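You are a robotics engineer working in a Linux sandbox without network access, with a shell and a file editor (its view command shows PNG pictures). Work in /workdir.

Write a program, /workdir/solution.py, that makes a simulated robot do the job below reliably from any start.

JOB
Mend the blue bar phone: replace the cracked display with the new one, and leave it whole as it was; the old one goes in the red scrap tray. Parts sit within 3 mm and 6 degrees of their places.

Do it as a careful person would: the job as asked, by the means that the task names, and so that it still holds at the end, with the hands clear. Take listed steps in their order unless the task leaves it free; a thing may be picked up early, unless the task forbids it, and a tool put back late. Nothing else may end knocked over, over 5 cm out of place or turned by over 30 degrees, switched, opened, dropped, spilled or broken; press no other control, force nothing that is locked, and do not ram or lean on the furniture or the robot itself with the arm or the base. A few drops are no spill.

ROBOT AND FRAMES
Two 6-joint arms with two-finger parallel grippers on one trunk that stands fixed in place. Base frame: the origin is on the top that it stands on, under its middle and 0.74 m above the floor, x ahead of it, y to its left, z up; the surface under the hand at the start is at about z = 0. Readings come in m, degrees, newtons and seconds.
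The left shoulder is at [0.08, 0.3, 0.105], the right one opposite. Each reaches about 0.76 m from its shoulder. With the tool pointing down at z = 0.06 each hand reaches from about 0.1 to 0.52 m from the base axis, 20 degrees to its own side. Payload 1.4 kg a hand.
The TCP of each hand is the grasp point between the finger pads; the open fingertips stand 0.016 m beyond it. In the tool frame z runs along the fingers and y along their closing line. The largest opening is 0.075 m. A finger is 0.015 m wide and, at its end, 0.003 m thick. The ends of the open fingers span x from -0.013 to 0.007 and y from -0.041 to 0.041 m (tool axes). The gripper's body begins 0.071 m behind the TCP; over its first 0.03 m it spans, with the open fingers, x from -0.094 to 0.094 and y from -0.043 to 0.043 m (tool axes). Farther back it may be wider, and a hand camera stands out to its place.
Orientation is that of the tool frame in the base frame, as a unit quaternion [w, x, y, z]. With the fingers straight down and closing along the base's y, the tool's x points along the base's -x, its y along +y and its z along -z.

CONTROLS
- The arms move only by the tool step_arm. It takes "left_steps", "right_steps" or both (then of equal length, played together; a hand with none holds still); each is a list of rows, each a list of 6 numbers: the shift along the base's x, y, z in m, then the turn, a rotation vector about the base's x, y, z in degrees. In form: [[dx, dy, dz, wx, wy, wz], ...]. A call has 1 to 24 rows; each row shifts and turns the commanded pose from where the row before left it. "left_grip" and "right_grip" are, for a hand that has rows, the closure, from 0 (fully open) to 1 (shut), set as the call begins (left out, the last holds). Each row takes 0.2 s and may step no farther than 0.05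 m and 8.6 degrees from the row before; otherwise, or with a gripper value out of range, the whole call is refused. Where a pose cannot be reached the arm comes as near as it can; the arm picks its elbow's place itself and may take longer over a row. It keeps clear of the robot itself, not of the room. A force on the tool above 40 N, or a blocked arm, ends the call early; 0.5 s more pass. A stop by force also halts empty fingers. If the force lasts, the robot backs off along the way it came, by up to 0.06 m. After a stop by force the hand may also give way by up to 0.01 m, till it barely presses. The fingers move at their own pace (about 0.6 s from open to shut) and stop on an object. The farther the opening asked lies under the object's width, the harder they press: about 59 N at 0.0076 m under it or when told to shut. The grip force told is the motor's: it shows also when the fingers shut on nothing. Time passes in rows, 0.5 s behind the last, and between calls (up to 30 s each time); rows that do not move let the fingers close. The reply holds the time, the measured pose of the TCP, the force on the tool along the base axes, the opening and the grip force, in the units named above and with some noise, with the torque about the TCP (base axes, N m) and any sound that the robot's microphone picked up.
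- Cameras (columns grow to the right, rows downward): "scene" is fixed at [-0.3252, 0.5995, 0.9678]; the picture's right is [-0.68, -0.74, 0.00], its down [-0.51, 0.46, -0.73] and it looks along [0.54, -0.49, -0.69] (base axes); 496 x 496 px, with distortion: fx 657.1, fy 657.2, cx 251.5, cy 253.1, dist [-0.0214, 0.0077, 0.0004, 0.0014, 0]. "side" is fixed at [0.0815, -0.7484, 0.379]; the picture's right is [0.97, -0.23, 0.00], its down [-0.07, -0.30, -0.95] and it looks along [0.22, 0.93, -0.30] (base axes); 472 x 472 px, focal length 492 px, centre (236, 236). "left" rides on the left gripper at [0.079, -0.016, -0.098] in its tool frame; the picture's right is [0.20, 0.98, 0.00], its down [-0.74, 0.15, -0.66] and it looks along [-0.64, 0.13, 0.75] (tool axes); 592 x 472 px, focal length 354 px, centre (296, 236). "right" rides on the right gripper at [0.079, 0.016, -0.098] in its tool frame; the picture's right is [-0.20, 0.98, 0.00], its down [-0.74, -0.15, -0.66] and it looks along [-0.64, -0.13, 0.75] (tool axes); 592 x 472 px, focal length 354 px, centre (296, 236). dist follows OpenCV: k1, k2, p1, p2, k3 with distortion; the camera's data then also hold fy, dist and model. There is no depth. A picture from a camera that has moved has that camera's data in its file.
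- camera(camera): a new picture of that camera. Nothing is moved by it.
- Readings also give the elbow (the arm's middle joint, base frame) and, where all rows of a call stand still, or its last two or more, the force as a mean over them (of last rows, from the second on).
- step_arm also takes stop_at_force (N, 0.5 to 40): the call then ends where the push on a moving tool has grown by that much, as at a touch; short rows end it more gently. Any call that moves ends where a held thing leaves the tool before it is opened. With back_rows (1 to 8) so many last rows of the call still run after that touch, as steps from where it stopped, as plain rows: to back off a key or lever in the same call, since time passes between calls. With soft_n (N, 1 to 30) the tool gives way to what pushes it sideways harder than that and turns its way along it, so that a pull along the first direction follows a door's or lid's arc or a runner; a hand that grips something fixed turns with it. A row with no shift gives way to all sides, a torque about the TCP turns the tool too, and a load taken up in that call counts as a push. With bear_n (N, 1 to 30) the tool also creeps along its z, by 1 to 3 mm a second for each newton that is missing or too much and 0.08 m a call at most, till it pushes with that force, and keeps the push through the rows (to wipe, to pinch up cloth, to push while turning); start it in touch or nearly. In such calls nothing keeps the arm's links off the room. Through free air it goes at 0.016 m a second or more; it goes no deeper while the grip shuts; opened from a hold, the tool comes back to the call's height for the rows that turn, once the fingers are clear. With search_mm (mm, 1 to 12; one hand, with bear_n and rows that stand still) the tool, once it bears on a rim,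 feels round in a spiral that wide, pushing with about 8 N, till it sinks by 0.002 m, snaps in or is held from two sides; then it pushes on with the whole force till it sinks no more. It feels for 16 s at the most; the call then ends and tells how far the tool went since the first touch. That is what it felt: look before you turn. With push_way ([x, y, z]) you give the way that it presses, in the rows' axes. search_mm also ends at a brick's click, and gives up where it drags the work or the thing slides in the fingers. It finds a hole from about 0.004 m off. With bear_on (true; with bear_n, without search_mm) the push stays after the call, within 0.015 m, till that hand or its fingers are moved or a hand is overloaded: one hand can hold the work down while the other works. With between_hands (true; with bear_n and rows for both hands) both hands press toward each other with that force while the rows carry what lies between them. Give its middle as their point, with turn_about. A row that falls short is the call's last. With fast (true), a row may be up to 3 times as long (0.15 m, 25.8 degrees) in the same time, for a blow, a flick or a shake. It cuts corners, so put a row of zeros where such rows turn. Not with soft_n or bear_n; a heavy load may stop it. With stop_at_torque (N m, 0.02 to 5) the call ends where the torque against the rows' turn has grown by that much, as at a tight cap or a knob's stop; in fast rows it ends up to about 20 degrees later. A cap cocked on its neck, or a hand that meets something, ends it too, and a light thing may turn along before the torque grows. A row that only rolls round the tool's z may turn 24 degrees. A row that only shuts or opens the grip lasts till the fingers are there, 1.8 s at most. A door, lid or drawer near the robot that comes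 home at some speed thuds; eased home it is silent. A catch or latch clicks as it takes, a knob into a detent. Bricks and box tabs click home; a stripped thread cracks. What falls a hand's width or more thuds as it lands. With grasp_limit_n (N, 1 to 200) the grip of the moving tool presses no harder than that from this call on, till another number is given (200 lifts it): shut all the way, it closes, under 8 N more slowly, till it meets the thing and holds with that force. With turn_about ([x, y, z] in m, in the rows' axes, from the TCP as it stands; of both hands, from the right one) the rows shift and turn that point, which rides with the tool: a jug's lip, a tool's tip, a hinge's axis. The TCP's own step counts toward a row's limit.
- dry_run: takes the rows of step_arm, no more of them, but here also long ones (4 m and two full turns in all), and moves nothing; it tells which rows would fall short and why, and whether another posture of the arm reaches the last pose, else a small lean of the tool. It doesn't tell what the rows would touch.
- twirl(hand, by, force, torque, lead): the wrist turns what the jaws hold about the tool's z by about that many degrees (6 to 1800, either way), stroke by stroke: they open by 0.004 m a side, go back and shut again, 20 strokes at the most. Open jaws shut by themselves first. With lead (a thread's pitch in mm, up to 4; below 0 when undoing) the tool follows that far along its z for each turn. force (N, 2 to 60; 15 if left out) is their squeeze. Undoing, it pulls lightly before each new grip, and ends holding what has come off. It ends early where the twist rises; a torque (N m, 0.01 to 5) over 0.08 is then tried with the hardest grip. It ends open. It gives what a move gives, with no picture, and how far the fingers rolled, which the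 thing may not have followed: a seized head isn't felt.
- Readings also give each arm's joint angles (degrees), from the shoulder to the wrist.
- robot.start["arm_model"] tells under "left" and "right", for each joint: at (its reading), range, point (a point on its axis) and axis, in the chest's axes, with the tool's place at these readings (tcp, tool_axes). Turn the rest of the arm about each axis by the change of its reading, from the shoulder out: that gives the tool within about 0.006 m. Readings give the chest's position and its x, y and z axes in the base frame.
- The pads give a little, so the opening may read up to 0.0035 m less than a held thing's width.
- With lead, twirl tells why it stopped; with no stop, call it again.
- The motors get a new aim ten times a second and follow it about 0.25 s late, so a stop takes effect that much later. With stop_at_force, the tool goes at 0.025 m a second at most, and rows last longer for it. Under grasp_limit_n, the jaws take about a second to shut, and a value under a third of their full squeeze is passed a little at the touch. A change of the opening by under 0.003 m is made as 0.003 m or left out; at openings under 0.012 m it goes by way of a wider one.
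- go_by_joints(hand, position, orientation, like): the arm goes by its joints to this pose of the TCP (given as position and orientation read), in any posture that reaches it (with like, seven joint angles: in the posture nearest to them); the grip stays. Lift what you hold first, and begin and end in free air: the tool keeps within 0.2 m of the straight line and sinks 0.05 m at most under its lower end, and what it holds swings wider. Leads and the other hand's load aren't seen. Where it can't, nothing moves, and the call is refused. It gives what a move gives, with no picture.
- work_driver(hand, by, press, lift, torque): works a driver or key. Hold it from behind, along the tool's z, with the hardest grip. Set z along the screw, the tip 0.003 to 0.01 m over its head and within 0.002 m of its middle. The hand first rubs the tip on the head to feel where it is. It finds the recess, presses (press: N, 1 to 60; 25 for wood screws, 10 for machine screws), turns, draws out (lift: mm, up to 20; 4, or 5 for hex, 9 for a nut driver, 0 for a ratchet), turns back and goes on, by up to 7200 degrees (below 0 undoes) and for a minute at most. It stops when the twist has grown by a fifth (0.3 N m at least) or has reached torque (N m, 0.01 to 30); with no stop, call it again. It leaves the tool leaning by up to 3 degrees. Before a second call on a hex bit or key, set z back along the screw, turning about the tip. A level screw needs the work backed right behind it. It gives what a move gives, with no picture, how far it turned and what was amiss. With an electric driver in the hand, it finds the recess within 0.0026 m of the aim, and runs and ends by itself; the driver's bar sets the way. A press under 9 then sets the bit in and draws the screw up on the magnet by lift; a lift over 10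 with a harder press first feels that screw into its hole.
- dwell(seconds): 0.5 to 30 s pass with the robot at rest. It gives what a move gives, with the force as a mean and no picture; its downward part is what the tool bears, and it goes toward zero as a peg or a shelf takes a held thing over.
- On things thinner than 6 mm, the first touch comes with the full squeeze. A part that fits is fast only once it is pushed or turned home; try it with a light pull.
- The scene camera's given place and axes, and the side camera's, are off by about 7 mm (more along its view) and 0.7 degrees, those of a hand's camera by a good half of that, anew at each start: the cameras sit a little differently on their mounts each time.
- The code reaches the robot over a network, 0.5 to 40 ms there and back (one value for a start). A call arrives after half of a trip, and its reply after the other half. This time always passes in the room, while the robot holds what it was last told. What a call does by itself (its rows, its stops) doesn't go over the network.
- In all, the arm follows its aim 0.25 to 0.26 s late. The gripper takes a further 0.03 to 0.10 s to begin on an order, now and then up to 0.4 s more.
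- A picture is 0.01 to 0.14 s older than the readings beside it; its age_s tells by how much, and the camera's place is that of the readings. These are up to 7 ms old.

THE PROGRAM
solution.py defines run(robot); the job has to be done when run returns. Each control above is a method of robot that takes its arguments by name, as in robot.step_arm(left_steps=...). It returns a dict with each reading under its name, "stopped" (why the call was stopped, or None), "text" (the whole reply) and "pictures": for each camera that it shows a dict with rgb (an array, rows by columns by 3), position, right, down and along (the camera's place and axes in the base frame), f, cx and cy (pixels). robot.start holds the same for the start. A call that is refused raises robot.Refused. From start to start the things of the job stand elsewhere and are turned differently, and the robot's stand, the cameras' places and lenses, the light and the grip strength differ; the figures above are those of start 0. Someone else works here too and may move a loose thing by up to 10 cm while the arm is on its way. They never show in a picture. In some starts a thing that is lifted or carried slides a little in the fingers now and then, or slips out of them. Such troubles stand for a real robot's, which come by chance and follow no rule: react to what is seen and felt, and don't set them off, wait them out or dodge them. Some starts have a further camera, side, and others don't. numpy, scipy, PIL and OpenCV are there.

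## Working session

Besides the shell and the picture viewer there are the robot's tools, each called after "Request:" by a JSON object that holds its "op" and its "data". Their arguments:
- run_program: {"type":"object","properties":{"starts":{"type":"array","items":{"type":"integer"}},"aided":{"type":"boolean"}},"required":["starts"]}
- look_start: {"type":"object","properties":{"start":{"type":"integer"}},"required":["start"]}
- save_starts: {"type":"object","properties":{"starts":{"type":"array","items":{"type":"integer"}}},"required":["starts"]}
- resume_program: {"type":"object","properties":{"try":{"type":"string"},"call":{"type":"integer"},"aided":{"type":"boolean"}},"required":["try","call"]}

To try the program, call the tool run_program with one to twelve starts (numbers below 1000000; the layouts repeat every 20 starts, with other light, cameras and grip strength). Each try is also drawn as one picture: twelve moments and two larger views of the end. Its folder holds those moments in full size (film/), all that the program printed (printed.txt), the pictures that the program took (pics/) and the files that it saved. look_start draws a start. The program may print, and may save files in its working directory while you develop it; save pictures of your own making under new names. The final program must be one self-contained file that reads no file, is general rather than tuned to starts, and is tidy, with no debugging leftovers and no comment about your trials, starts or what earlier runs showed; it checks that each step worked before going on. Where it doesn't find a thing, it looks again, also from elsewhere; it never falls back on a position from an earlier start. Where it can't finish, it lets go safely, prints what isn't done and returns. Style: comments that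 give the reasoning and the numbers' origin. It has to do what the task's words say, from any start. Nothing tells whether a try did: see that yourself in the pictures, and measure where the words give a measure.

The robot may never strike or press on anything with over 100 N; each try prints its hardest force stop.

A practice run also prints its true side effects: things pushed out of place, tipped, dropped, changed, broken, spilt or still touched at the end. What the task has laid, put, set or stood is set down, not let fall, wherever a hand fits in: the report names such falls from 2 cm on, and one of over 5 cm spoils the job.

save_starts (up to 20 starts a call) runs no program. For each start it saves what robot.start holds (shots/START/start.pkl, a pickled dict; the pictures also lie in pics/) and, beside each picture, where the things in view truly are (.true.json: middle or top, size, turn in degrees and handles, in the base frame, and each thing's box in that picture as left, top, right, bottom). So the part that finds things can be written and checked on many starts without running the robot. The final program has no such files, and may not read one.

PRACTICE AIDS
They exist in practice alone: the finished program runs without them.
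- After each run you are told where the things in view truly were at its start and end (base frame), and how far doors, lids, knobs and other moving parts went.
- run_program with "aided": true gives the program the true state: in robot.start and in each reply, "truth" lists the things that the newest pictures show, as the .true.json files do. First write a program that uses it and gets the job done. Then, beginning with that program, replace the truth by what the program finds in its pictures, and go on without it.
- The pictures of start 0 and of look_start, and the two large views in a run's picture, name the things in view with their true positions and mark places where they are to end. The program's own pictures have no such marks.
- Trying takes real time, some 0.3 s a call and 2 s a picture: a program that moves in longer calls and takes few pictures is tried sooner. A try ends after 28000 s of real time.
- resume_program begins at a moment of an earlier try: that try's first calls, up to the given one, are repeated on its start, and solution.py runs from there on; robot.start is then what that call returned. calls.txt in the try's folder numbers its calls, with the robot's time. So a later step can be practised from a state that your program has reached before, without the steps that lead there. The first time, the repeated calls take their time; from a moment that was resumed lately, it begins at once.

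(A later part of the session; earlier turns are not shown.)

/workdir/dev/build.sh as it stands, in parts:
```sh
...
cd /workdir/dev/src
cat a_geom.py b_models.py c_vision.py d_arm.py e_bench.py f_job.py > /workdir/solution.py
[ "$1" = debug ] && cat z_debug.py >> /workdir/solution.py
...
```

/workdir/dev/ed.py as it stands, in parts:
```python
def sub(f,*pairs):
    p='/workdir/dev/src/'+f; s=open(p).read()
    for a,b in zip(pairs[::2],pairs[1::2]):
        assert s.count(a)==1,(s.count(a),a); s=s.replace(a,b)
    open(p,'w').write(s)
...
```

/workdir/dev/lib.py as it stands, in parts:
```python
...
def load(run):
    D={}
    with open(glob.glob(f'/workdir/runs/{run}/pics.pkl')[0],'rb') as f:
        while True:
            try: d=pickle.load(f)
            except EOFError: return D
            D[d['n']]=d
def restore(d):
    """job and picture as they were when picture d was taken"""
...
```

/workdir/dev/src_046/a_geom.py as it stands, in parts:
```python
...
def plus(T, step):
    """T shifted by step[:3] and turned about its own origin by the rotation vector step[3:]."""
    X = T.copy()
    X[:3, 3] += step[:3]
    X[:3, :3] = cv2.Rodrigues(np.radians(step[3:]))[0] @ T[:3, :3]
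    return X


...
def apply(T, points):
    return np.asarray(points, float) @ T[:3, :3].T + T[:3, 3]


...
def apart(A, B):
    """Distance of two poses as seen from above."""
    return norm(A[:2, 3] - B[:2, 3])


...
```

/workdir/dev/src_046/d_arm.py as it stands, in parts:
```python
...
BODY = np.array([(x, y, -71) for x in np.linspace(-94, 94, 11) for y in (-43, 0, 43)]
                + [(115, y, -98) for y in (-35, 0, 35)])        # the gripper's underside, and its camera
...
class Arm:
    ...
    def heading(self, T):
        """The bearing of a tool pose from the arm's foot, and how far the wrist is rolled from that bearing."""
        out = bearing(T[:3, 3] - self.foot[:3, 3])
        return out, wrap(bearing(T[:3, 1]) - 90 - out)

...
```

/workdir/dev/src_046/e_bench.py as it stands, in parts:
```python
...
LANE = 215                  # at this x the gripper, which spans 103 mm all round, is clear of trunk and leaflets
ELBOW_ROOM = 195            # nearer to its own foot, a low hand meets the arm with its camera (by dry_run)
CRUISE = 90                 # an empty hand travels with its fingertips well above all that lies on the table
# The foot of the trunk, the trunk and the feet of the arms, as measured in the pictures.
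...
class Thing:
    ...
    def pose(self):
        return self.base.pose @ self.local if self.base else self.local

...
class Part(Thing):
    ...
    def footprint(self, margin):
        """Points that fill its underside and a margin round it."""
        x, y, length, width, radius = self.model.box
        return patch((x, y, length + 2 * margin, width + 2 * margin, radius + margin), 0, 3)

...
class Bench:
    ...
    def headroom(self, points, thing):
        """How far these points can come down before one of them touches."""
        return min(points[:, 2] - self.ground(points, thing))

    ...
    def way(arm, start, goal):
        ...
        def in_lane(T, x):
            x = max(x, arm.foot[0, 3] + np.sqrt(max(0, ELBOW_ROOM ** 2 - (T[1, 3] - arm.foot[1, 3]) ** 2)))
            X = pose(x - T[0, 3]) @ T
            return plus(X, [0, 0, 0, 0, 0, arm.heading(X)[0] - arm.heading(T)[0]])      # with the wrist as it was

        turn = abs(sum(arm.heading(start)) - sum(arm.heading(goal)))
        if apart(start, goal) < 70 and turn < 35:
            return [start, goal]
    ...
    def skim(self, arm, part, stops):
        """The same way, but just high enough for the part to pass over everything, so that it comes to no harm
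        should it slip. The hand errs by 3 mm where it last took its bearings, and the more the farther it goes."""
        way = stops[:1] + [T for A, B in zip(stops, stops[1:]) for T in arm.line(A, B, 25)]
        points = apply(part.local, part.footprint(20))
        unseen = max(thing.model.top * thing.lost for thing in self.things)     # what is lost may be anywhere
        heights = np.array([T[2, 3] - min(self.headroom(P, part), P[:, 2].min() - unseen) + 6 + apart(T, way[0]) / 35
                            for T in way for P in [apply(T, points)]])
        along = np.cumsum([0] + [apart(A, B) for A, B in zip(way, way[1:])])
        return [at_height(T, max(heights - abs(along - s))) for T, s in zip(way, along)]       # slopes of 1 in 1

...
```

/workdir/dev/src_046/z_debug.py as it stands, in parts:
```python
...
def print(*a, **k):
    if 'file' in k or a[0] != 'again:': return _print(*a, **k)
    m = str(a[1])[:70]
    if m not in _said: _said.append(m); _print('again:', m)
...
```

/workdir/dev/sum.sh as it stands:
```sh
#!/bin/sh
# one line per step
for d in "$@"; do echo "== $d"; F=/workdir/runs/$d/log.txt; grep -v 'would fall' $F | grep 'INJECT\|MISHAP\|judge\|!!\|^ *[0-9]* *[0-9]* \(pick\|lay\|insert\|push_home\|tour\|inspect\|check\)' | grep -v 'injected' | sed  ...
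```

```bash
cd /workdir/dev; python3 - <<'E'
exec(open('/workdir/dev/ed.py').read())
sub('e_bench.py',
"""ELBOW_ROOM = 195            # nearer to its own foot, a low hand meets the arm with its camera (by dry_run)
""",
"""ELBOW_ROOM = 58             # within 50 mm of its foot's axis, the camera of a low hand meets the arm (by dry_run)
""",
"""            x = max(x, arm.foot[0, 3] + np.sqrt(max(0, ELBOW_ROOM ** 2 - (T[1, 3] - arm.foot[1, 3]) ** 2)))
            X = pose(x - T[0, 3]) @ T
            return plus(X, [0, 0, 0, 0, 0, arm.heading(X)[0] - arm.heading(T)[0]])      # with the wrist as it was
""",
"""            X = pose(x - T[0, 3]) @ T
            X = plus(X, [0, 0, 0, 0, 0, arm.heading(X)[0] - arm.heading(T)[0]])         # with the wrist as it was
            room = norm(apply(plus(X, -arm.error), BODY)[:, :2] - arm.foot[:2, 3], axis=1).min()
            return X if room > ELBOW_ROOM else in_lane(T, x + 4)
""",
"""        heights = np.array([T[2, 3] - min(self.headroom(P, part), P[:, 2].min() - unseen) + 6 + apart(T, way[0]) / 35
                            for T in way for P in [apply(T, points)]])
""",
"""        # Where the way swings out farther than its ends and the lane, a leaflet may stand. That leans back by 1 in 2.
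        brink = max(way[0][0, 3], way[-1][0, 3], LANE)
        rooms = [min(self.headroom(P, part), P[:, 2].min() - max(unseen, 2 * (T[0, 3] - brink)))
                 for T in way for P in [apply(T, points)]]
        heights = np.array([T[2, 3] - room + 6 + apart(T, way[0]) / 35 for T, room in zip(way, rooms)])
""")
E
cat > t64.py <<'E'
exec(open('/workdir/dev/lib.py').read())
import importlib
def show(run,n,goalf):
    D=load(run); j,p,B=restore(D[n]); part=j.held; arm=part.base
    S=j.skim(arm,part,j.way(arm,arm.pose,goalf(j)@inv(part.local)))
    t={}
    for k in D:
        if k<=n: t.update(D[k]['truth'])
    t=t['bar phone leaflet']; X=pose(*np.multiply(t['centre'][:2],1e3),0,t['yaw']+90)@pose(-96)
    for T in S:
        P=apply(inv(X),np.r_[apply(T@part.local,part.footprint(0)),apply(T,BODY)]); P=P[abs(P[:,1])<215]
        print('(%.0f %.0f z%.0f r%.0f gap %.0f)'%(*T[:2,3],(T@part.local)[2,3],arm.heading(T)[1],-(P[:,0]-P[:,2]/2).max(initial=-99)),end=' ')
    print()
show('047_start136',61,lambda j:j.cover.target)
show('047_start136',23,lambda j:pose(220,284,0,28))
show('047_start136',23,lambda j:pose(217,353,0,24))
show('047_start138',28,lambda j:pose(206,-240,0,0))
E
python3 t64.py; ./build.sh debug;  awk 'length>120' src/[a-f]_*.py | wc -l
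```

```text
(219 283 z7 r35 gap 99) (215 283 z11 r35 gap 99) (215 268 z26 r36 gap 99) (215 252 z27 r38 gap 68) (215 237 z27 r39 gap 27) (215 221 z28 r41 gap 30) (215 206 z28 r42 gap 33) (215 190 z29 r43 gap 37) (215 174 z29 r45 gap 38) (215 159 z30 r46 gap 40) (215 143 z30 r48 gap 42) (215 128 z31 r49 gap 44) (215 112 z31 r51 gap 46) (215 97 z31 r52 gap 48) (215 81 z32 r54 gap 50) (215 65 z32 r55 gap 53) (215 50 z27 r56 gap 52) (215 34 z42 r58 gap 62) (215 19 z43 r59 gap 64) (215 3 z43 r61 gap 67) (215 -12 z44 r62 gap 69) (215 -28 z44 r64 gap 72) (209 -28 z44 r64 gap 78) 
(190 73 z26 r59 gap 69) (202 73 z26 r59 gap 58) (215 73 z27 r59 gap 46) (215 87 z27 r57 gap 44) (215 102 z27 r55 gap 42) (215 116 z27 r54 gap 40) (215 130 z28 r52 gap 38) (215 144 z28 r50 gap 36) (215 158 z29 r49 gap 35) (215 172 z29 r47 gap 33) (215 186 z29 r45 gap 32) (215 200 z30 r44 gap 29) (215 214 z30 r42 gap 26) (215 228 z31 r40 gap 23) (215 242 z31 r39 gap 31) (215 256 z31 r37 gap 99) (215 270 z32 r35 gap 99) (219 284 z32 r34 gap 99) (220 284 z32 r34 gap 99) 
(190 73 z26 r59 gap 69) (202 73 z26 r59 gap 58) (215 73 z27 r59 gap 46) (215 86 z27 r56 gap 44) (215 99 z27 r54 gap 42) (215 112 z27 r51 gap 40) (215 124 z28 r49 gap 38) (215 137 z28 r46 gap 36) (215 150 z28 r44 gap 34) (215 162 z29 r42 gap 32) (215 175 z29 r39 gap 31) (215 188 z30 r37 gap 29) (215 200 z30 r34 gap 27) (215 213 z30 r32 gap 27) (215 226 z31 r29 gap 27) (217 232 z31 r28 gap 24) (219 239 z31 r27 gap 21) (223 245 z31 r26 gap 16) (227 251 z34 r25 gap 25) (231 258 z41 r23 gap 23) (235 264 z49 r22 gap 99) (237 270 z53 r21 gap 99) (239 277 z57 r20 gap 99) (239 289 z57 r17 gap 99) (239 302 z58 r15 gap 99) (239 315 z58 r12 gap 99) (237 321 z54 r11 gap 99) (235 327 z50 r10 gap 99) (233 334 z46 r9 gap 99) (231 340 z42 r8 gap 99) (229 347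 z39 r6 gap 99) (227 353 z35 r5 gap 99) (217 353 z24 r5 gap 99) 
(195 -129 z28 r-52 gap 62) (205 -129 z28 r-52 gap 53) (215 -129 z28 r-52 gap 44) (215 -140 z29 r-49 gap 42) (215 -151 z29 r-47 gap 41) (215 -162 z29 r-44 gap 40) (215 -173 z29 r-41 gap 39) (215 -185 z30 r-38 gap 38) (215 -196 z24 r-35 gap 34) (215 -207 z22 r-32 gap 32) (215 -218 z16 r-29 gap 28) (219 -229 z20 r-27 gap 26) (223 -234 z26 r-25 gap 25) (227 -240 z33 r-24 gap 24) (212 -240 z18 r-24 gap 31) (197 -240 z9 r-24 gap 40) 
1749 /workdir/solution.py
0
```

```bash
cd /workdir/dev; ./sum.sh 047_start126 047_start134 | cut -c1-140; grep -v 'would fall\|reaches\|nudge' /workdir/runs/047_start126/log.txt | grep -B24 -A12 'MISHAP the frame' | cut -c1-170
```

```text
== 047_start126
84 pick left frame (-8 0 18.3 y0 t0.0)
101 !! None ['heard: pop']
103 lay left frame table (154 74 0.0 y-2 t0.0)
119 pick left cracked display (0 0 19.0 y-90 t0.0)
144 lay left cracked display tray (263 126 4.0 y-5 t0.0)
161 pick right new display (-0 -0 19.0 y90 t0.0)
179 insert right new display
199 check new display
203 judge new display phone [0.0 0.0 0.0] tilt 0 z016
205 pick left frame (-8 0 18.3 y0 t0.0)
228 insert left frame
263 MISHAP the frame does not snap in
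264 lay left frame table (151 74 0.0 y-3 t0.0)
279 check keypad
284 judge keypad frame [0.0 -0.6 0.0] tilt 0 z006
284 check strip
287 judge strip frame [0.0 -0.1 0.0] tilt 0 z006
287 check earpiece
290 judge earpiece frame [-0.1 -0.1 0.0] tilt 0 z006
290 check new display
298 judge new display phone [0.0 0.0 0.0] tilt 0 z016
300 pick right frame (-8 0 18.3 y0 t0.0)
317 insert right frame
343 !! None ['heard: snap']
348 judge frame phone [0.0 0.0 0.0] tilt 0 z016
350 pick right cover (-0 0 20.5 y0 t0.0)
365 insert right cover
390 !! None ['heard: snap']
395 judge cover phone [0.0 0.0 0.0] tilt 0 z016
== 047_start134
83 pick right frame (-8 0 18.3 y0 t0.0)
96 !! None ['heard: pop']
98 lay right frame table (358 -169 0.0 y2 t0.0)
116 pick right cracked display (-3 0 19.6 y0 t10.0)
134 lay right cracked display tray (294 141 4.0 y64 t0.0)
137 MISHAP the tray has moved
138 lay right cracked display tray (273 155 4.0 y68 t0.0)
157 pick right new display (-0 -3 19.6 y90 t10.0)
164 !! None ["right hand out of reach, approached as far as the arm can: row 1 (row 1: the arm can't take that pose from
165 !! None ['right hand out of reach, approached as far as the arm can: row 1 (row 1: joint 4 at its end (1 is at the s
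165 MISHAP the right arm is at the end of its reach
182 pick left new display (-0 0 19.0 y0 t0.0)
223 lay left new display table (238 -37 0.0 y-89 t0.0)
239 pick right new display (-0 -0 19.0 y90 t0.0)
267 MISHAP the fingers cannot get round the new display
287 pick right new display (0 -0 19.0 y-180 t0.0)
330 lay right new display table (238 -106 0.0 y-85 t0.0)
346 pick right new display (-0 -0 19.0 y90 t0.0)
362 insert right new display
383 check new display
387 judge new display phone [0.0 0.0 0.0] tilt 0 z016
389 pick right frame (-8 0 18.3 y0 t0.0)
409 insert right frame
435 !! None ['heard: snap']
440 judge frame phone [0.0 0.0 0.0] tilt 0 z016
442 pick right cover (-0 0 20.5 y0 t0.0)
473 insert right cover
504 !! None ['heard: snap']
509 judge cover phone [0.0 -1.0 0.0] tilt 0 z016
 231   374    #51 see phone ok 0.90/0.64/25 (208 -26 0.0 y-2 t0.0) derr [-4.5 2.1 -1.6 0.8 0.4 0.2] true(206 -30 8 y0 t0)
 231   374    #51 see frame ok 0.99/0.00/1 in hand [8.1 0.0 -17.7 0.3 -0.2 -0.1]
 233   375    #52 see phone ok 0.95/0.51/25 (208 -26 0.0 y-2 t0.0) derr [-0.8 -0.5 -0.0 0.3 0.1 -0.1] true(206 -30 8 y0 t0)
 233   375    #52 see frame ok 0.98/0.00/1 in hand [8.0 0.0 -17.6 0.3 -0.2 -0.0]
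 235   378    settle [0.4 -0.2 -0.9 0.3 0.2 0.2]
 247   386    touch_down lag 5.0 f [0.3 0.5 2.4] miss [-0.1 -0.4 0.7 -0.2 -0.2 0.0]
 248   386    #53 see phone ok 0.96/0.00/1 (208 -26 0.0 y-2 t0.0) derr [-0.3 0.4 0.7 -0.7 -0.1 0.1] true(206 -30 8 y0 t0)
 248   386    #53 see frame ok 0.98/0.00/1 in hand [8.0 0.0 -17.6 0.3 -0.2 -0.0]
 248   386    misfit frame [0.35 2.22] [-0.31 -0.25 1.43 -0.96 -0.35 0.09] TRUE rel [0.0 0.0 0.0] tilt 1 z [0.016, 0.026]
 249   388    lift [-4.0 2.0] f [0.5 -0.5 5.7] lag 8.6 at (199 -26 34.9 y-2 t1.3) w 50.2
 250   389    lift [-4.0 2.0] f [0.7 -1.6 6.6] lag 12.4 at (199 -26 34.7 y-2 t1.4) w 50.2
 251   390    lift [-4.0 2.0] f [1.5 -0.3 9.5] lag 16.1 at (200 -26 34.4 y-2 t1.8) w 50.2
 252   392    lift [-4.0 2.0] f [1.2 -0.5 11.2] lag 19.6 at (199 -26 33.9 y-2 t1.8) w 50.2
 253   393    lift [-4.0 2.0] f [1.2 0.1 12.8] lag 23.3 at (199 -26 33.6 y-2 t2.4) w 50.2
 254   394    lift [-4.0 2.0] f [0.0 1.1 12.9] lag 27.1 at (199 -26 33.4 y-3 t2.4) w 50.2
 255   396    lift [-4.0 2.0] f [1.0 0.4 16.0] lag 31.0 at (199 -27 33.3 y-3 t2.5) w 50.2
 256   397    lift [-4.0 2.0] f [1.2 0.9 18.8] lag 34.7 at (199 -27 33.0 y-3 t2.6) w 50.2
 257   398    lift [-4.0 2.0] f [1.7 0.2 19.5] lag 38.5 at (199 -27 32.8 y-3 t2.7) w 50.2
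 258   400    lift [-4.0 2.0] f [1.6 1.1 22.1] lag 42.4 at (199 -27 32.7 y-3 t2.8) w 50.2
 259   401    lift [-4.0 2.0] f [1.5 0.7 22.9] lag 46.2 at (199 -27 32.5 y-3 t3.0) w 50.2
 260   402    lift [-4.0 2.0] f [1.3 2.2 26.0] lag 50.1 at (199 -27 32.4 y-3 t3.4) w 50.2
 261   403    lift [-4.0 2.0] f [1.5 2.6 27.3] lag 52.9 at (198 -26 31.2 y-3 t3.3) w 50.2
 262   404    lift [-4.0 2.0] f [1.1 1.6 28.8] lag 56.6 at (198 -26 30.9 y-3 t3.4) w 50.2
 263   407    relax (199 -26 36.3 y-3 t4.1)
 263   407 MISHAP the frame does not snap in
 264   407    plan left grasp(-8 0 17.7 y0 t0.3) -> table (151 74 0.0 y-3 t0.0) spare 7
 264   407 lay  left frame table (151 74 0.0 y-3 t0.0)
 264   407    skim [29 29 28 28 28 29 29 29 29 29 29 29 29]
 266   414    route strayed 0.7 [-0.1 0.1 -0.7 -0.1 0.3 0.4]
 267   414    #54 see frame ok 1.00/0.00/1 in hand [8.0 0.1 -17.4 0.5 0.3 0.0]
 274   419    touch_down lag 5.6 f [0.7 -0.8 5.4] miss [0.3 -0.2 -0.4 -0.1 0.2 -0.3]
 276   422    grip [59.2] -> 59.2 at (144 72 17.5 y-3 t1.1)
 277   423    lift [16.4 6.0] f [0.4 0.4 -0.4] lag -3.4 at (143 75 28.9 y-3 t0.4) w 59.2
 279   425    #55 see frame ok 1.00/0.92/2 (150 74 0.0 y-3 t0.0) derr [0.4 -0.2 0.7 -0.0 -0.3 -0.0] true(152 72 0 y-1 t0)
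 279   425 check  keypad
 282   435    route strayed 1.5 [0.0 0.6 1.4 -0.4 0.1 0.3]
 283   436    grip [75.0] -> 75.1 at (107 41 55.2 y-100 t0.2)
```

```bash
cd /workdir/dev; awk '$1>=239 && $1<=268' /workdir/runs/047_start134/log.txt | grep -v 'would fall\|reaches' | cut -c1-170
```

```text
 239   327    plan right grasp(-0 -0 19.0 y90 t0.0) -> phone (380 -73 16.3 y2 t0.0) spare 7
 239   327 pick  right new display (-0 -0 19.0 y90 t0.0)
 239   327 park  left
 242   339    route strayed 2.1 [1.2 1.5 0.8 0.2 -0.1 -0.3]
 244   348    route strayed 3.7 [-1.9 -0.3 3.2 0.3 -0.3 0.1]
 245   350    grip [57.9] -> 58.1 at (218 -61 76.2 y1 t0.4)
 246   350    #46 see new dis ok 1.00/0.06/2 (235 -20 0.0 y-85 t0.0) derr [-0.5 -0.9 7.3 -0.9 -0.1 0.2] true(241 -30 0 y-87 t0)
 248   354    grip [53.9] -> 54.1 at (233 -21 30.4 y5 t0.1)
 249   354    #47 see new dis ok 1.00/0.00/1 (235 -20 0.0 y-85 t0.0) derr [0.3 -0.6 0.2 -0.3 -0.1 -0.1] true(241 -30 0 y-87 t0)
 250   355    settle [-1.2 0.8 9.4 0.3 -0.3 -0.4]
 251   356    relax (233 -19 29.1 y5 t0.5)
 252   356    #48 see new dis ok 1.00/0.00/1 (234 -20 0.0 y-85 t0.0) derr [-0.0 -0.0 -0.4 -0.0 0.1 -0.0] true(241 -30 0 y-87 t0)
 253   356    nudge [-1.0 0.4 9.5 0.3 -0.3 -0.4] cmd [1.4 -0.4 -3.5 -0.3 0.3 0.4]
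 254   357    nudge [-0.8 0.2 9.0 0.4 -0.2 -0.1] cmd [2.2 -0.6 -6.0 -0.7 0.5 0.5]
 255   358    nudge [0.3 0.0 8.9 0.3 -0.0 0.4] cmd [1.9 -0.6 -8.9 -1.0 0.6 0.1]
 255   358    settle [0.3 0.0 8.9 0.3 -0.0 0.4]
 256   359    relax (233 -19 28.8 y6 t0.4)
 257   359    #49 see new dis ok 1.00/0.00/1 (235 -20 0.0 y-85 t0.0) derr [-0.0 -0.0 -0.1 -0.0 -0.0 0.0] true(241 -30 0 y-87 t0)
 258   360    nudge [-0.9 -0.2 9.1 0.4 -0.1 -0.0] cmd [2.1 -0.5 -3.3 -0.5 0.2 0.3]
 259   361    nudge [0.1 -0.2 8.7 0.5 -0.3 0.1] cmd [2.0 -0.3 -5.9 -1.1 0.5 0.2]
 260   361    nudge [-0.8 0.4 8.8 0.1 0.0 0.2] cmd [2.8 -0.7 -9.0 -1.1 0.5 -0.1]
 260   361    settle [-0.8 0.4 8.8 0.1 0.0 0.2]
 261   362    relax (233 -19 28.8 y5 t0.3)
 262   362    #50 see new dis ok 1.00/0.00/1 (235 -20 0.0 y-85 t0.0) derr [-0.1 0.4 -0.1 0.2 0.0 0.0] true(241 -30 0 y-87 t0)
 263   363    nudge [-1.7 0.9 9.2 0.5 0.0 0.0] cmd [2.4 -1.1 -3.5 -0.7 0.2 0.4]
 264   364    nudge [-0.8 0.3 9.0 0.3 0.0 0.2] cmd [3.2 -1.4 -6.3 -1.0 0.2 0.3]
 265   365    nudge [-0.5 0.4 8.4 0.3 0.2 0.2] cmd [3.7 -1.8 -8.7 -1.3 0.1 0.1]
 265   365    settle [-0.5 0.4 8.4 0.3 0.2 0.2]
 266   366    relax (233 -19 28.3 y5 t0.4)
 267   366    #51 see new dis ok 1.00/0.00/1 (235 -20 0.0 y-85 t0.0) derr [0.2 -0.1 0.5 -0.1 -0.1 0.0] true(241 -30 0 y-87 t0)
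 267   366    steer [1.7 1.4 9.8 0.3 0.0 0.0]
 267   366 MISHAP the fingers cannot get round the new display
 267   366 reconsider  new display phone
```

Request:
{"op": "run_program", "data": {"starts": [136,156,176,158,140,141,143,145,147,148,152,157], "aided": true}}

```text
start 136: the program ran to its end; ended at 531 s after 348 calls; force stops 0; side effects: none; picture: runs/049_start136/film.png
truly, at the start (base frame, m): new display middle [0.111, -0.118, 0.003], turned -17.0 degrees; call key strip middle [0.2, -0.03, 0.026], turned -90.0 degrees; number keypad middle [0.17, -0.03, 0.026], turned -90.0 degrees; rear housing middle [0.206, -0.03, 0.014], turned -90.0 degrees; steel inner frame middle [0.206, -0.03, 0.02], turned -90.0 degrees; blue front cover middle [0.206, -0.03, 0.023], turned -90.0 degrees; cracked display middle [0.23, -0.03, 0.019], turned -90.0 degrees; scrap tray top [0.192, 0.153, 0.004], turned 160.0 degrees; red scrap tray middle [0.192, 0.153, 0.01], turned 160.0 degrees; red pressure plate middle [0.301, -0.47, 0.017], turned 0.0 degrees; screen press leaflet middle [0.469, -0.445, 0.133], turned -90.0 degrees; gold phone body middle [0.146, -0.43, 0.004], turned -90.0 degrees; bar phone leaflet middle [0.415, 0.032, 0.133], turned -81.0 degrees; new white screen middle [0.146, -0.52, 0.015], turned -90.0 degrees; screen rest middle [0.146, -0.52, 0.007], turned -90.0 degrees
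truly, at the end (base frame, m): new display middle [0.23, -0.03, 0.019], turned -90.0 degrees; earpiece middle [0.258, -0.03, 0.025], turned -90.0 degrees; call key strip middle [0.2, -0.03, 0.026], turned -90.0 degrees; number keypad middle [0.17, -0.03, 0.026], turned -90.0 degrees; rear housing middle [0.206, -0.03, 0.014], turned -90.0 degrees; steel inner frame middle [0.206, -0.03, 0.02], turned -90.0 degrees; blue front cover middle [0.206, -0.03, 0.023], turned -90.0 degrees; cracked display middle [0.194, 0.157, 0.007], turned -19.0 degrees; scrap tray top [0.192, 0.158, 0.004], turned 161.0 degrees; gold phone body middle [0.146, -0.43, 0.004], turned -90.0 degrees; new white screen middle [0.146, -0.52, 0.015], turned -90.0 degrees; red pressure plate middle [0.301, -0.47, 0.017], turned 0.0 degrees; screen rest middle [0.146, -0.52, 0.007], turned -90.0 degrees; red scrap tray middle [0.192, 0.158, 0.01], turned 161.0 degrees; screen press leaflet middle [0.469, -0.445, 0.133], turned -90.0 degrees; bar phone leaflet middle [0.415, 0.032, 0.133], turned -81.0 degrees
again: the fingers missed the cracked display
done
calls 348 pics 67 clock 531 cpu 68 real 794

start 156: the program ran to its end; ended at 501 s after 314 calls; force stops 0; side effects: none; picture: runs/049_start156/film.png
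truly, at the start (base frame, m): new display middle [0.111, -0.118, 0.003], turned -17.0 degrees; call key strip middle [0.2, -0.03, 0.026], turned -90.0 degrees; number keypad middle [0.17, -0.03, 0.026], turned -90.0 degrees; rear housing middle [0.206, -0.03, 0.014], turned -90.0 degrees; steel inner frame middle [0.206, -0.03, 0.02], turned -90.0 degrees; blue front cover middle [0.206, -0.03, 0.023], turned -90.0 degrees; cracked display middle [0.23, -0.03, 0.019], turned -90.0 degrees; scrap tray top [0.192, 0.153, 0.004], turned 160.0 degrees; red scrap tray middle [0.192, 0.153, 0.01], turned 160.0 degrees; red pressure plate middle [0.301, -0.47, 0.017], turned 0.0 degrees; screen press leaflet middle [0.469, -0.445, 0.133], turned -90.0 degrees; gold phone body middle [0.146, -0.43, 0.004], turned -90.0 degrees; bar phone leaflet middle [0.415, 0.032, 0.133], turned -81.0 degrees; new white screen middle [0.146, -0.52, 0.015], turned -90.0 degrees; screen rest middle [0.146, -0.52, 0.007], turned -90.0 degrees
truly, at the end (base frame, m): new display middle [0.23, -0.03, 0.019], turned -90.0 degrees; earpiece middle [0.258, -0.031, 0.025], turned -90.0 degrees; call key strip middle [0.2, -0.03, 0.026], turned -90.0 degrees; number keypad middle [0.17, -0.03, 0.026], turned -90.0 degrees; rear housing middle [0.206, -0.03, 0.014], turned -90.0 degrees; steel inner frame middle [0.206, -0.03, 0.02], turned -90.0 degrees; blue front cover middle [0.206, -0.03, 0.023], turned -90.0 degrees; cracked display middle [0.191, 0.159, 0.007], turned -108.0 degrees; scrap tray top [0.191, 0.159, 0.004], turned 162.0 degrees; gold phone body middle [0.146, -0.43, 0.004], turned -90.0 degrees; new white screen middle [0.146, -0.52, 0.015], turned -90.0 degrees; screen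 rest middle [0.146, -0.52, 0.007], turned -90.0 degrees; red pressure plate middle [0.301, -0.47, 0.017], turned 0.0 degrees; red scrap tray middle [0.191, 0.159, 0.01], turned 162.0 degrees; screen press leaflet middle [0.469, -0.445, 0.133], turned -90.0 degrees; bar phone leaflet middle [0.415, 0.032, 0.133], turned -81.0 degrees
done
calls 314 pics 62 clock 501 cpu 64 real 790

start 176: the program ran to its end; ended at 485 s after 303 calls; force stops 0; side effects: none; picture: runs/049_start176/film.png
truly, at the start (base frame, m): new display middle [0.111, -0.118, 0.003], turned -17.0 degrees; call key strip middle [0.2, -0.03, 0.026], turned -90.0 degrees; number keypad middle [0.17, -0.03, 0.026], turned -90.0 degrees; rear housing middle [0.206, -0.03, 0.014], turned -90.0 degrees; steel inner frame middle [0.206, -0.03, 0.02], turned -90.0 degrees; blue front cover middle [0.206, -0.03, 0.023], turned -90.0 degrees; cracked display middle [0.23, -0.03, 0.019], turned -90.0 degrees; scrap tray top [0.192, 0.153, 0.004], turned 160.0 degrees; red scrap tray middle [0.192, 0.153, 0.01], turned 160.0 degrees; red pressure plate middle [0.301, -0.47, 0.017], turned 0.0 degrees; screen press leaflet middle [0.469, -0.445, 0.133], turned -90.0 degrees; gold phone body middle [0.146, -0.43, 0.004], turned -90.0 degrees; bar phone leaflet middle [0.415, 0.032, 0.133], turned -81.0 degrees; new white screen middle [0.146, -0.52, 0.015], turned -90.0 degrees; screen rest middle [0.146, -0.52, 0.007], turned -90.0 degrees
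truly, at the end (base frame, m): new display middle [0.231, -0.03, 0.019], turned -90.0 degrees; earpiece middle [0.258, -0.03, 0.025], turned -90.0 degrees; call key strip middle [0.2, -0.03, 0.026], turned -90.0 degrees; number keypad middle [0.17, -0.03, 0.026], turned -89.0 degrees; rear housing middle [0.206, -0.03, 0.014], turned -90.0 degrees; steel inner frame middle [0.206, -0.03, 0.02], turned -90.0 degrees; blue front cover middle [0.206, -0.03, 0.023], turned -90.0 degrees; cracked display middle [0.194, 0.155, 0.007], turned -109.0 degrees; scrap tray top [0.192, 0.155, 0.004], turned 161.0 degrees; gold phone body middle [0.146, -0.43, 0.004], turned -90.0 degrees; new white screen middle [0.146, -0.52, 0.015], turned -90.0 degrees; red pressure plate middle [0.301, -0.47, 0.017], turned 0.0 degrees; screen rest middle [0.146, -0.52, 0.007], turned -90.0 degrees; red scrap tray middle [0.192, 0.155, 0.01], turned 161.0 degrees; screen press leaflet middle [0.469, -0.445, 0.133], turned -90.0 degrees; bar phone leaflet middle [0.415, 0.032, 0.133], turned -81.0 degrees
done
calls 303 pics 61 clock 485 cpu 56 real 741

start 158: the program ran to its end; ended at 578 s after 401 calls; force stops 0; side effects: none; picture: runs/049_start158/film.png
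truly, at the start (base frame, m): new display middle [0.188, -0.002, 0.003], turned 120.0 degrees; earpiece middle [0.258, -0.13, 0.025], turned -90.0 degrees; call key strip middle [0.2, -0.13, 0.026], turned -90.0 degrees; number keypad middle [0.17, -0.13, 0.026], turned -90.0 degrees; rear housing middle [0.206, -0.13, 0.014], turned -90.0 degrees; steel inner frame middle [0.206, -0.13, 0.02], turned -90.0 degrees; blue front cover middle [0.206, -0.13, 0.023], turned -90.0 degrees; cracked display middle [0.23, -0.13, 0.019], turned -90.0 degrees; scrap tray top [0.138, 0.172, 0.004], turned -56.0 degrees; bar phone leaflet middle [0.411, -0.085, 0.133], turned -95.0 degrees; red scrap tray middle [0.138, 0.172, 0.01], turned -56.0 degrees; screen press leaflet middle [0.469, -0.545, 0.133], turned -90.0 degrees; gold phone body middle [0.146, -0.53, 0.004], turned -90.0 degrees; red pressure plate middle [0.301, -0.57, 0.017], turned 0.0 degrees; new white screen middle [0.146, -0.62, 0.015], turned -90.0 degrees; screen rest middle [0.146, -0.62, 0.007], turned -90.0 degrees
truly, at the end (base frame, m): new display middle [0.23, -0.13, 0.019], turned -90.0 degrees; earpiece middle [0.258, -0.129, 0.025], turned -90.0 degrees; call key strip middle [0.2, -0.13, 0.026], turned -90.0 degrees; number keypad middle [0.17, -0.13, 0.026], turned -90.0 degrees; rear housing middle [0.206, -0.13, 0.014], turned -90.0 degrees; steel inner frame middle [0.206, -0.13, 0.02], turned -90.0 degrees; blue front cover middle [0.206, -0.13, 0.023], turned -90.0 degrees; cracked display middle [0.137, 0.174, 0.007], turned -56.0 degrees; scrap tray top [0.138, 0.172, 0.004], turned -56.0 degrees; gold phone body middle [0.146, -0.53, 0.004], turned -90.0 degrees; red pressure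 plate middle [0.301, -0.57, 0.017], turned 0.0 degrees; new white screen middle [0.146, -0.62, 0.015], turned -90.0 degrees; screen rest middle [0.146, -0.62, 0.007], turned -90.0 degrees; red scrap tray middle [0.138, 0.172, 0.01], turned -56.0 degrees; screen press leaflet middle [0.469, -0.545, 0.133], turned -90.0 degrees; bar phone leaflet middle [0.411, -0.085, 0.133], turned -95.0 degrees
again: the fingers missed the cracked display
done
calls 401 pics 70 clock 578 cpu 89 real 895

start 140: the program ran to its end; ended at 541 s after 400 calls; force stops 0; side effects: none; picture: runs/049_start140/film.png
truly, at the start (base frame, m): new display middle [0.388, 0.01, 0.003], turned 46.0 degrees; call key strip middle [0.35, -0.13, 0.026], turned -90.0 degrees; number keypad middle [0.32, -0.13, 0.026], turned -90.0 degrees; rear housing middle [0.356, -0.13, 0.014], turned -90.0 degrees; steel inner frame middle [0.356, -0.13, 0.02], turned -90.0 degrees; blue front cover middle [0.356, -0.13, 0.023], turned -90.0 degrees; cracked display middle [0.38, -0.13, 0.019], turned -90.0 degrees; scrap tray top [0.218, 0.088, 0.004], turned -115.0 degrees; gold phone body middle [0.296, -0.53, 0.004], turned -90.0 degrees; red scrap tray middle [0.218, 0.088, 0.01], turned -115.0 degrees; red pressure plate middle [0.451, -0.57, 0.017], turned 0.0 degrees; screen press leaflet middle [0.619, -0.545, 0.133], turned -90.0 degrees; bar phone leaflet middle [0.617, 0.025, 0.133], turned -89.0 degrees; new white screen middle [0.296, -0.62, 0.015], turned -90.0 degrees; screen rest middle [0.296, -0.62, 0.007], turned -90.0 degrees
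truly, at the end (base frame, m): new display middle [0.381, -0.13, 0.019], turned -90.0 degrees; earpiece middle [0.408, -0.131, 0.025], turned -90.0 degrees; call key strip middle [0.35, -0.13, 0.026], turned -90.0 degrees; number keypad middle [0.32, -0.13, 0.026], turned -90.0 degrees; rear housing middle [0.356, -0.13, 0.014], turned -90.0 degrees; steel inner frame middle [0.356, -0.13, 0.02], turned -90.0 degrees; blue front cover middle [0.356, -0.13, 0.023], turned -90.0 degrees; cracked display middle [0.22, 0.088, 0.007], turned -25.0 degrees; scrap tray top [0.218, 0.088, 0.004], turned -115.0 degrees; gold phone body middle [0.296, -0.53, 0.004], turned -90.0 degrees; new white screen middle [0.296, -0.62, 0.015], turned -90.0 degrees; screen rest middle [0.296, -0.62, 0.007], turned -90.0 degrees; red scrap tray middle [0.218, 0.088, 0.01], turned -115.0 degrees; red pressure plate middle [0.451, -0.57, 0.017], turned 0.0 degrees; screen press leaflet middle [0.619, -0.545, 0.133], turned -90.0 degrees
again: the new display is not where it was
again: the right arm: stopped in row 24 (right hand): the held thing left the
done
calls 400 pics 74 clock 541 cpu 62 real 839

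start 141: the program ran to its end; ended at 530 s after 480 calls; force stops 0; side effects: none; picture: runs/049_start141/film.png
truly, at the start (base frame, m): new display middle [0.304, 0.087, 0.003], turned 87.0 degrees; call key strip middle [0.35, -0.08, 0.026], turned -90.0 degrees; number keypad middle [0.32, -0.08, 0.026], turned -90.0 degrees; rear housing middle [0.356, -0.08, 0.014], turned -90.0 degrees; steel inner frame middle [0.356, -0.08, 0.02], turned -90.0 degrees; blue front cover middle [0.356, -0.08, 0.023], turned -90.0 degrees; cracked display middle [0.38, -0.08, 0.019], turned -90.0 degrees; red scrap tray middle [0.235, 0.214, 0.01], turned -122.0 degrees; gold phone body middle [0.296, -0.48, 0.004], turned -90.0 degrees; red pressure plate middle [0.451, -0.52, 0.017], turned 0.0 degrees; screen press leaflet middle [0.619, -0.495, 0.133], turned -90.0 degrees; new white screen middle [0.296, -0.57, 0.015], turned -90.0 degrees; screen rest middle [0.296, -0.57, 0.007], turned -90.0 degrees; bar phone leaflet middle [0.619, -0.019, 0.133], turned -91.0 degrees
truly, at the end (base frame, m): new display middle [0.38, -0.08, 0.019], turned -90.0 degrees; call key strip middle [0.35, -0.081, 0.026], turned -90.0 degrees; number keypad middle [0.321, -0.08, 0.026], turned -90.0 degrees; rear housing middle [0.356, -0.08, 0.014], turned -90.0 degrees; steel inner frame middle [0.356, -0.08, 0.02], turned -90.0 degrees; blue front cover middle [0.356, -0.08, 0.023], turned -90.0 degrees; cracked display middle [0.236, 0.214, 0.007], turned -32.0 degrees; gold phone body middle [0.296, -0.48, 0.004], turned -90.0 degrees; new white screen middle [0.296, -0.57, 0.015], turned -90.0 degrees; screen rest middle [0.296, -0.57, 0.007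], turned -90.0 degrees; red scrap tray middle [0.235, 0.214, 0.01], turned -122.0 degrees; red pressure plate middle [0.451, -0.52, 0.017], turned 0.0 degrees; screen press leaflet middle [0.619, -0.495, 0.133], turned -90.0 degrees
done
calls 480 pics 76 clock 530 cpu 67 real 844

start 143: the program ran to its end; ended at 600 s after 459 calls; force stops 0; side effects: none; picture: runs/049_start143/film.png
truly, at the start (base frame, m): new display middle [0.35, -0.199, 0.003], turned 95.0 degrees; call key strip middle [0.35, -0.08, 0.026], turned -90.0 degrees; number keypad middle [0.32, -0.08, 0.026], turned -90.0 degrees; rear housing middle [0.356, -0.08, 0.014], turned -90.0 degrees; steel inner frame middle [0.356, -0.08, 0.02], turned -90.0 degrees; blue front cover middle [0.356, -0.08, 0.023], turned -90.0 degrees; cracked display middle [0.38, -0.08, 0.019], turned -90.0 degrees; scrap tray top [0.231, 0.332, 0.004], turned -65.0 degrees; red scrap tray middle [0.231, 0.332, 0.01], turned -65.0 degrees; gold phone body middle [0.296, -0.48, 0.004], turned -90.0 degrees; red pressure plate middle [0.451, -0.52, 0.017], turned 0.0 degrees; bar phone leaflet middle [0.581, 0.095, 0.133], turned -89.0 degrees; screen press leaflet middle [0.619, -0.495, 0.133], turned -90.0 degrees; new white screen middle [0.296, -0.57, 0.015], turned -90.0 degrees; screen rest middle [0.296, -0.57, 0.007], turned -90.0 degrees
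truly, at the end (base frame, m): new display middle [0.38, -0.079, 0.019], turned -90.0 degrees; call key strip middle [0.35, -0.08, 0.026], turned -90.0 degrees; number keypad middle [0.321, -0.08, 0.026], turned -90.0 degrees; rear housing middle [0.356, -0.08, 0.014], turned -90.0 degrees; steel inner frame middle [0.356, -0.08, 0.02], turned -90.0 degrees; blue front cover middle [0.356, -0.08, 0.023], turned -90.0 degrees; cracked display middle [0.232, 0.334, 0.007], turned 25.0 degrees; scrap tray top [0.231, 0.332, 0.004], turned -65.0 degrees; red scrap tray middle [0.231, 0.332, 0.01], turned -65.0 degrees; gold phone body middle [0.296, -0.48, 0.004], turned -90.0 degrees; new white screen middle [0.296, -0.57, 0.015], turned -90.0 degrees; screen rest middle [0.296, -0.57, 0.007], turned -90.0 degrees; red pressure plate middle [0.451, -0.52, 0.017], turned 0.0 degrees; screen press leaflet middle [0.619, -0.495, 0.133], turned -90.0 degrees
again: the fingers missed the cracked display
again: the tray has moved
done
calls 459 pics 77 clock 600 cpu 74 real 889

start 145: the program ran to its end; ended at 632 s after 484 calls; force stops 0; side effects: none; picture: runs/049_start145/film.png
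truly, at the start (base frame, m): new display middle [0.081, 0.061, 0.003], turned 125.0 degrees; call key strip middle [0.25, -0.08, 0.026], turned -90.0 degrees; number keypad middle [0.22, -0.08, 0.026], turned -90.0 degrees; rear housing middle [0.256, -0.08, 0.014], turned -90.0 degrees; steel inner frame middle [0.256, -0.08, 0.02], turned -90.0 degrees; blue front cover middle [0.256, -0.08, 0.023], turned -90.0 degrees; cracked display middle [0.28, -0.08, 0.019], turned -90.0 degrees; scrap tray top [0.263, 0.144, 0.004], turned -118.0 degrees; red scrap tray middle [0.263, 0.144, 0.01], turned -118.0 degrees; gold phone body middle [0.196, -0.48, 0.004], turned -90.0 degrees; red pressure plate middle [0.351, -0.52, 0.017], turned 0.0 degrees; screen press leaflet middle [0.519, -0.495, 0.133], turned -90.0 degrees; new white screen middle [0.196, -0.57, 0.015], turned -90.0 degrees; screen rest middle [0.196, -0.57, 0.007], turned -90.0 degrees; bar phone leaflet middle [0.483, -0.025, 0.133], turned -97.0 degrees
truly, at the end (base frame, m): new display middle [0.28, -0.08, 0.019], turned -90.0 degrees; earpiece middle [0.308, -0.08, 0.025], turned -90.0 degrees; call key strip middle [0.25, -0.08, 0.026], turned -90.0 degrees; number keypad middle [0.221, -0.08, 0.026], turned -89.0 degrees; rear housing middle [0.256, -0.08, 0.014], turned -90.0 degrees; steel inner frame middle [0.256, -0.08, 0.02], turned -90.0 degrees; blue front cover middle [0.256, -0.08, 0.023], turned -90.0 degrees; cracked display middle [0.265, 0.145, 0.007], turned -28.0 degrees; scrap tray top [0.263, 0.144, 0.004], turned -118.0 degrees; gold phone body middle [0.196, -0.48, 0.004], turned -90.0 degrees; new white screen middle [0.196, -0.57, 0.015], turned -90.0 degrees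; screen rest middle [0.196, -0.57, 0.007], turned -90.0 degrees; red pressure plate middle [0.351, -0.52, 0.017], turned 0.0 degrees; red scrap tray middle [0.263, 0.144, 0.01], turned -118.0 degrees; screen press leaflet middle [0.519, -0.495, 0.133], turned -90.0 degrees
again: the fingers missed the cracked display
again: the right arm: stopped in row 18 (right hand): the held thing left the
done
calls 484 pics 86 clock 632 cpu 85 real 957

start 147: the program ran to its end; ended at 443 s after 306 calls; force stops 0; side effects: none; picture: runs/049_start147/film.png
truly, at the start (base frame, m): new display middle [0.257, 0.337, 0.003], turned -13.0 degrees; call key strip middle [0.25, 0.12, 0.026], turned -90.0 degrees; number keypad middle [0.22, 0.12, 0.026], turned -90.0 degrees; rear housing middle [0.256, 0.12, 0.014], turned -90.0 degrees; steel inner frame middle [0.256, 0.12, 0.02], turned -90.0 degrees; blue front cover middle [0.256, 0.12, 0.023], turned -90.0 degrees; cracked display middle [0.28, 0.12, 0.019], turned -90.0 degrees; scrap tray top [0.077, 0.494, 0.004], turned -85.0 degrees; bar phone leaflet middle [0.495, 0.365, 0.133], turned -88.0 degrees; screen press leaflet middle [0.519, -0.295, 0.133], turned -90.0 degrees; red pressure plate middle [0.351, -0.32, 0.017], turned 0.0 degrees; gold phone body middle [0.196, -0.28, 0.004], turned -90.0 degrees; new white screen middle [0.196, -0.37, 0.015], turned -90.0 degrees; screen rest middle [0.196, -0.37, 0.007], turned -90.0 degrees; red scrap tray middle [0.077, 0.494, 0.01], turned -85.0 degrees
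truly, at the end (base frame, m): new display middle [0.28, 0.12, 0.019], turned -90.0 degrees; earpiece middle [0.308, 0.119, 0.025], turned -90.0 degrees; call key strip middle [0.25, 0.12, 0.026], turned -90.0 degrees; number keypad middle [0.22, 0.12, 0.026], turned -90.0 degrees; rear housing middle [0.256, 0.12, 0.014], turned -90.0 degrees; steel inner frame middle [0.256, 0.12, 0.02], turned -90.0 degrees; blue front cover middle [0.256, 0.12, 0.023], turned -90.0 degrees; scrap tray top [0.077, 0.494, 0.004], turned -85.0 degrees; new white screen middle [0.196, -0.37, 0.015], turned -90.0 degrees; screen rest middle [0.196, -0.37, 0.007], turned -90.0 degrees; red scrap tray middle [0.077, 0.494, 0.01], turned -85.0 degrees; gold phone body middle [0.196, -0.28, 0.004], turned -90.0 degrees; red pressure plate middle [0.351, -0.32, 0.017], turned 0.0 degrees; bar phone leaflet middle [0.495, 0.365, 0.133], turned -88.0 degrees; screen press leaflet middle [0.519, -0.295, 0.133], turned -90.0 degrees
done
calls 306 pics 62 clock 443 cpu 65 real 737

start 148: the program ran to its end; ended at 554 s after 451 calls; force stops 0; side effects: none; picture: runs/049_start148/film.png
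truly, at the start (base frame, m): new display middle [0.119, -0.04, 0.003], turned 45.0 degrees; call key strip middle [0.35, -0.13, 0.026], turned -90.0 degrees; number keypad middle [0.32, -0.13, 0.026], turned -90.0 degrees; rear housing middle [0.356, -0.13, 0.014], turned -90.0 degrees; steel inner frame middle [0.356, -0.13, 0.02], turned -90.0 degrees; blue front cover middle [0.356, -0.13, 0.023], turned -90.0 degrees; cracked display middle [0.38, -0.13, 0.019], turned -90.0 degrees; scrap tray top [0.294, 0.152, 0.004], turned 103.0 degrees; red scrap tray middle [0.294, 0.152, 0.01], turned 103.0 degrees; gold phone body middle [0.296, -0.53, 0.004], turned -90.0 degrees; red pressure plate middle [0.451, -0.57, 0.017], turned 0.0 degrees; bar phone leaflet middle [0.565, -0.038, 0.133], turned -98.0 degrees; screen press leaflet middle [0.619, -0.545, 0.133], turned -90.0 degrees
truly, at the end (base frame, m): new display middle [0.38, -0.13, 0.019], turned -90.0 degrees; earpiece middle [0.408, -0.13, 0.025], turned -89.0 degrees; call key strip middle [0.35, -0.13, 0.026], turned -90.0 degrees; number keypad middle [0.32, -0.13, 0.026], turned -90.0 degrees; rear housing middle [0.356, -0.13, 0.014], turned -90.0 degrees; steel inner frame middle [0.356, -0.13, 0.02], turned -90.0 degrees; blue front cover middle [0.356, -0.13, 0.023], turned -90.0 degrees; cracked display middle [0.295, 0.153, 0.007], turned -77.0 degrees; scrap tray top [0.294, 0.152, 0.004], turned 103.0 degrees; gold phone body middle [0.296, -0.53, 0.004], turned -90.0 degrees; new white screen middle [0.296, -0.62, 0.015], turned -90.0 degrees; screen rest middle [0.296, -0.62, 0.007], turned -90.0 degrees; red scrap tray middle [0.294, 0.152, 0.01], turned 103.0 degrees; red pressure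 plate middle [0.451, -0.57, 0.017], turned 0.0 degrees
done
calls 451 pics 73 clock 554 cpu 74 real 846

start 152: the program ran to its end; ended at 459 s after 385 calls; force stops 0; side effects: none; picture: runs/049_start152/film.png
truly, at the start (base frame, m): new display middle [0.127, -0.015, 0.003], turned -168.0 degrees; call key strip middle [0.35, -0.08, 0.026], turned -90.0 degrees; number keypad middle [0.32, -0.08, 0.026], turned -90.0 degrees; rear housing middle [0.356, -0.08, 0.014], turned -90.0 degrees; steel inner frame middle [0.356, -0.08, 0.02], turned -90.0 degrees; blue front cover middle [0.356, -0.08, 0.023], turned -90.0 degrees; cracked display middle [0.38, -0.08, 0.019], turned -90.0 degrees; scrap tray top [0.271, 0.056, 0.004], turned 148.0 degrees; bar phone leaflet middle [0.566, 0.181, 0.133], turned -93.0 degrees; gold phone body middle [0.296, -0.48, 0.004], turned -90.0 degrees; red pressure plate middle [0.451, -0.52, 0.017], turned 0.0 degrees; red scrap tray middle [0.271, 0.056, 0.01], turned 148.0 degrees; screen press leaflet middle [0.619, -0.495, 0.133], turned -90.0 degrees; new white screen middle [0.296, -0.57, 0.015], turned -90.0 degrees; screen rest middle [0.296, -0.57, 0.007], turned -90.0 degrees
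truly, at the end (base frame, m): new display middle [0.38, -0.079, 0.019], turned -90.0 degrees; call key strip middle [0.35, -0.08, 0.026], turned -90.0 degrees; number keypad middle [0.321, -0.08, 0.026], turned -90.0 degrees; rear housing middle [0.356, -0.08, 0.014], turned -90.0 degrees; steel inner frame middle [0.356, -0.08, 0.02], turned -90.0 degrees; blue front cover middle [0.356, -0.08, 0.023], turned -90.0 degrees; cracked display middle [0.274, 0.056, 0.007], turned -32.0 degrees; scrap tray top [0.271, 0.056, 0.004], turned 148.0 degrees; gold phone body middle [0.296, -0.48, 0.004], turned -90.0 degrees; new white screen middle [0.296, -0.57, 0.015], turned -90.0 degrees; screen rest middle [0.296, -0.57, 0.007], turned -90.0 degrees; red pressure plate middle [0.451, -0.52, 0.017], turned 0.0 degrees; red scrap tray middle [0.271, 0.056, 0.01], turned 148.0 degrees; bar phone leaflet middle [0.566, 0.181, 0.133], turned -93.0 degrees; screen press leaflet middle [0.619, -0.495, 0.133], turned -90.0 degrees
done
calls 385 pics 71 clock 459 cpu 52 real 756

start 157: the program ran to its end; ended at 392 s after 281 calls; force stops 0; side effects: none; picture: runs/049_start157/film.png
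truly, at the start (base frame, m): new display middle [0.209, 0.382, 0.003], turned -102.0 degrees; earpiece middle [0.408, 0.22, 0.025], turned -90.0 degrees; call key strip middle [0.35, 0.22, 0.026], turned -90.0 degrees; number keypad middle [0.32, 0.22, 0.026], turned -90.0 degrees; rear housing middle [0.356, 0.22, 0.014], turned -90.0 degrees; steel inner frame middle [0.356, 0.22, 0.02], turned -90.0 degrees; blue front cover middle [0.356, 0.22, 0.023], turned -90.0 degrees; cracked display middle [0.38, 0.22, 0.019], turned -90.0 degrees; scrap tray top [0.185, 0.592, 0.004], turned -71.0 degrees; red pressure plate middle [0.451, -0.22, 0.017], turned 0.0 degrees; new white screen middle [0.296, -0.27, 0.015], turned -90.0 degrees; screen rest middle [0.296, -0.27, 0.007], turned -90.0 degrees; gold phone body middle [0.296, -0.18, 0.004], turned -90.0 degrees; bar phone leaflet middle [0.542, 0.478, 0.133], turned -90.0 degrees; screen press leaflet middle [0.619, -0.195, 0.133], turned -90.0 degrees; red scrap tray middle [0.185, 0.592, 0.01], turned -71.0 degrees
truly, at the end (base frame, m): new display middle [0.38, 0.22, 0.019], turned -90.0 degrees; earpiece middle [0.408, 0.22, 0.025], turned -90.0 degrees; call key strip middle [0.35, 0.22, 0.026], turned -90.0 degrees; number keypad middle [0.32, 0.22, 0.026], turned -90.0 degrees; rear housing middle [0.356, 0.22, 0.014], turned -90.0 degrees; steel inner frame middle [0.356, 0.22, 0.02], turned -90.0 degrees; blue front cover middle [0.356, 0.22, 0.023], turned -90.0 degrees; cracked display middle [0.185, 0.593, 0.007], turned 19.0 degrees; scrap tray top [0.185, 0.592, 0.004], turned -71.0 degrees; new white screen middle [0.296, -0.27, 0.015], turned -90.0 degrees; screen rest middle [0.296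, -0.27, 0.007], turned -90.0 degrees; red scrap tray middle [0.185, 0.592, 0.01], turned -71.0 degrees; gold phone body middle [0.296, -0.18, 0.004], turned -90.0 degrees; red pressure plate middle [0.451, -0.22, 0.017], turned 0.0 degrees; bar phone leaflet middle [0.542, 0.478, 0.133], turned -90.0 degrees
done
calls 281 pics 61 clock 392 cpu 45 real 658
```

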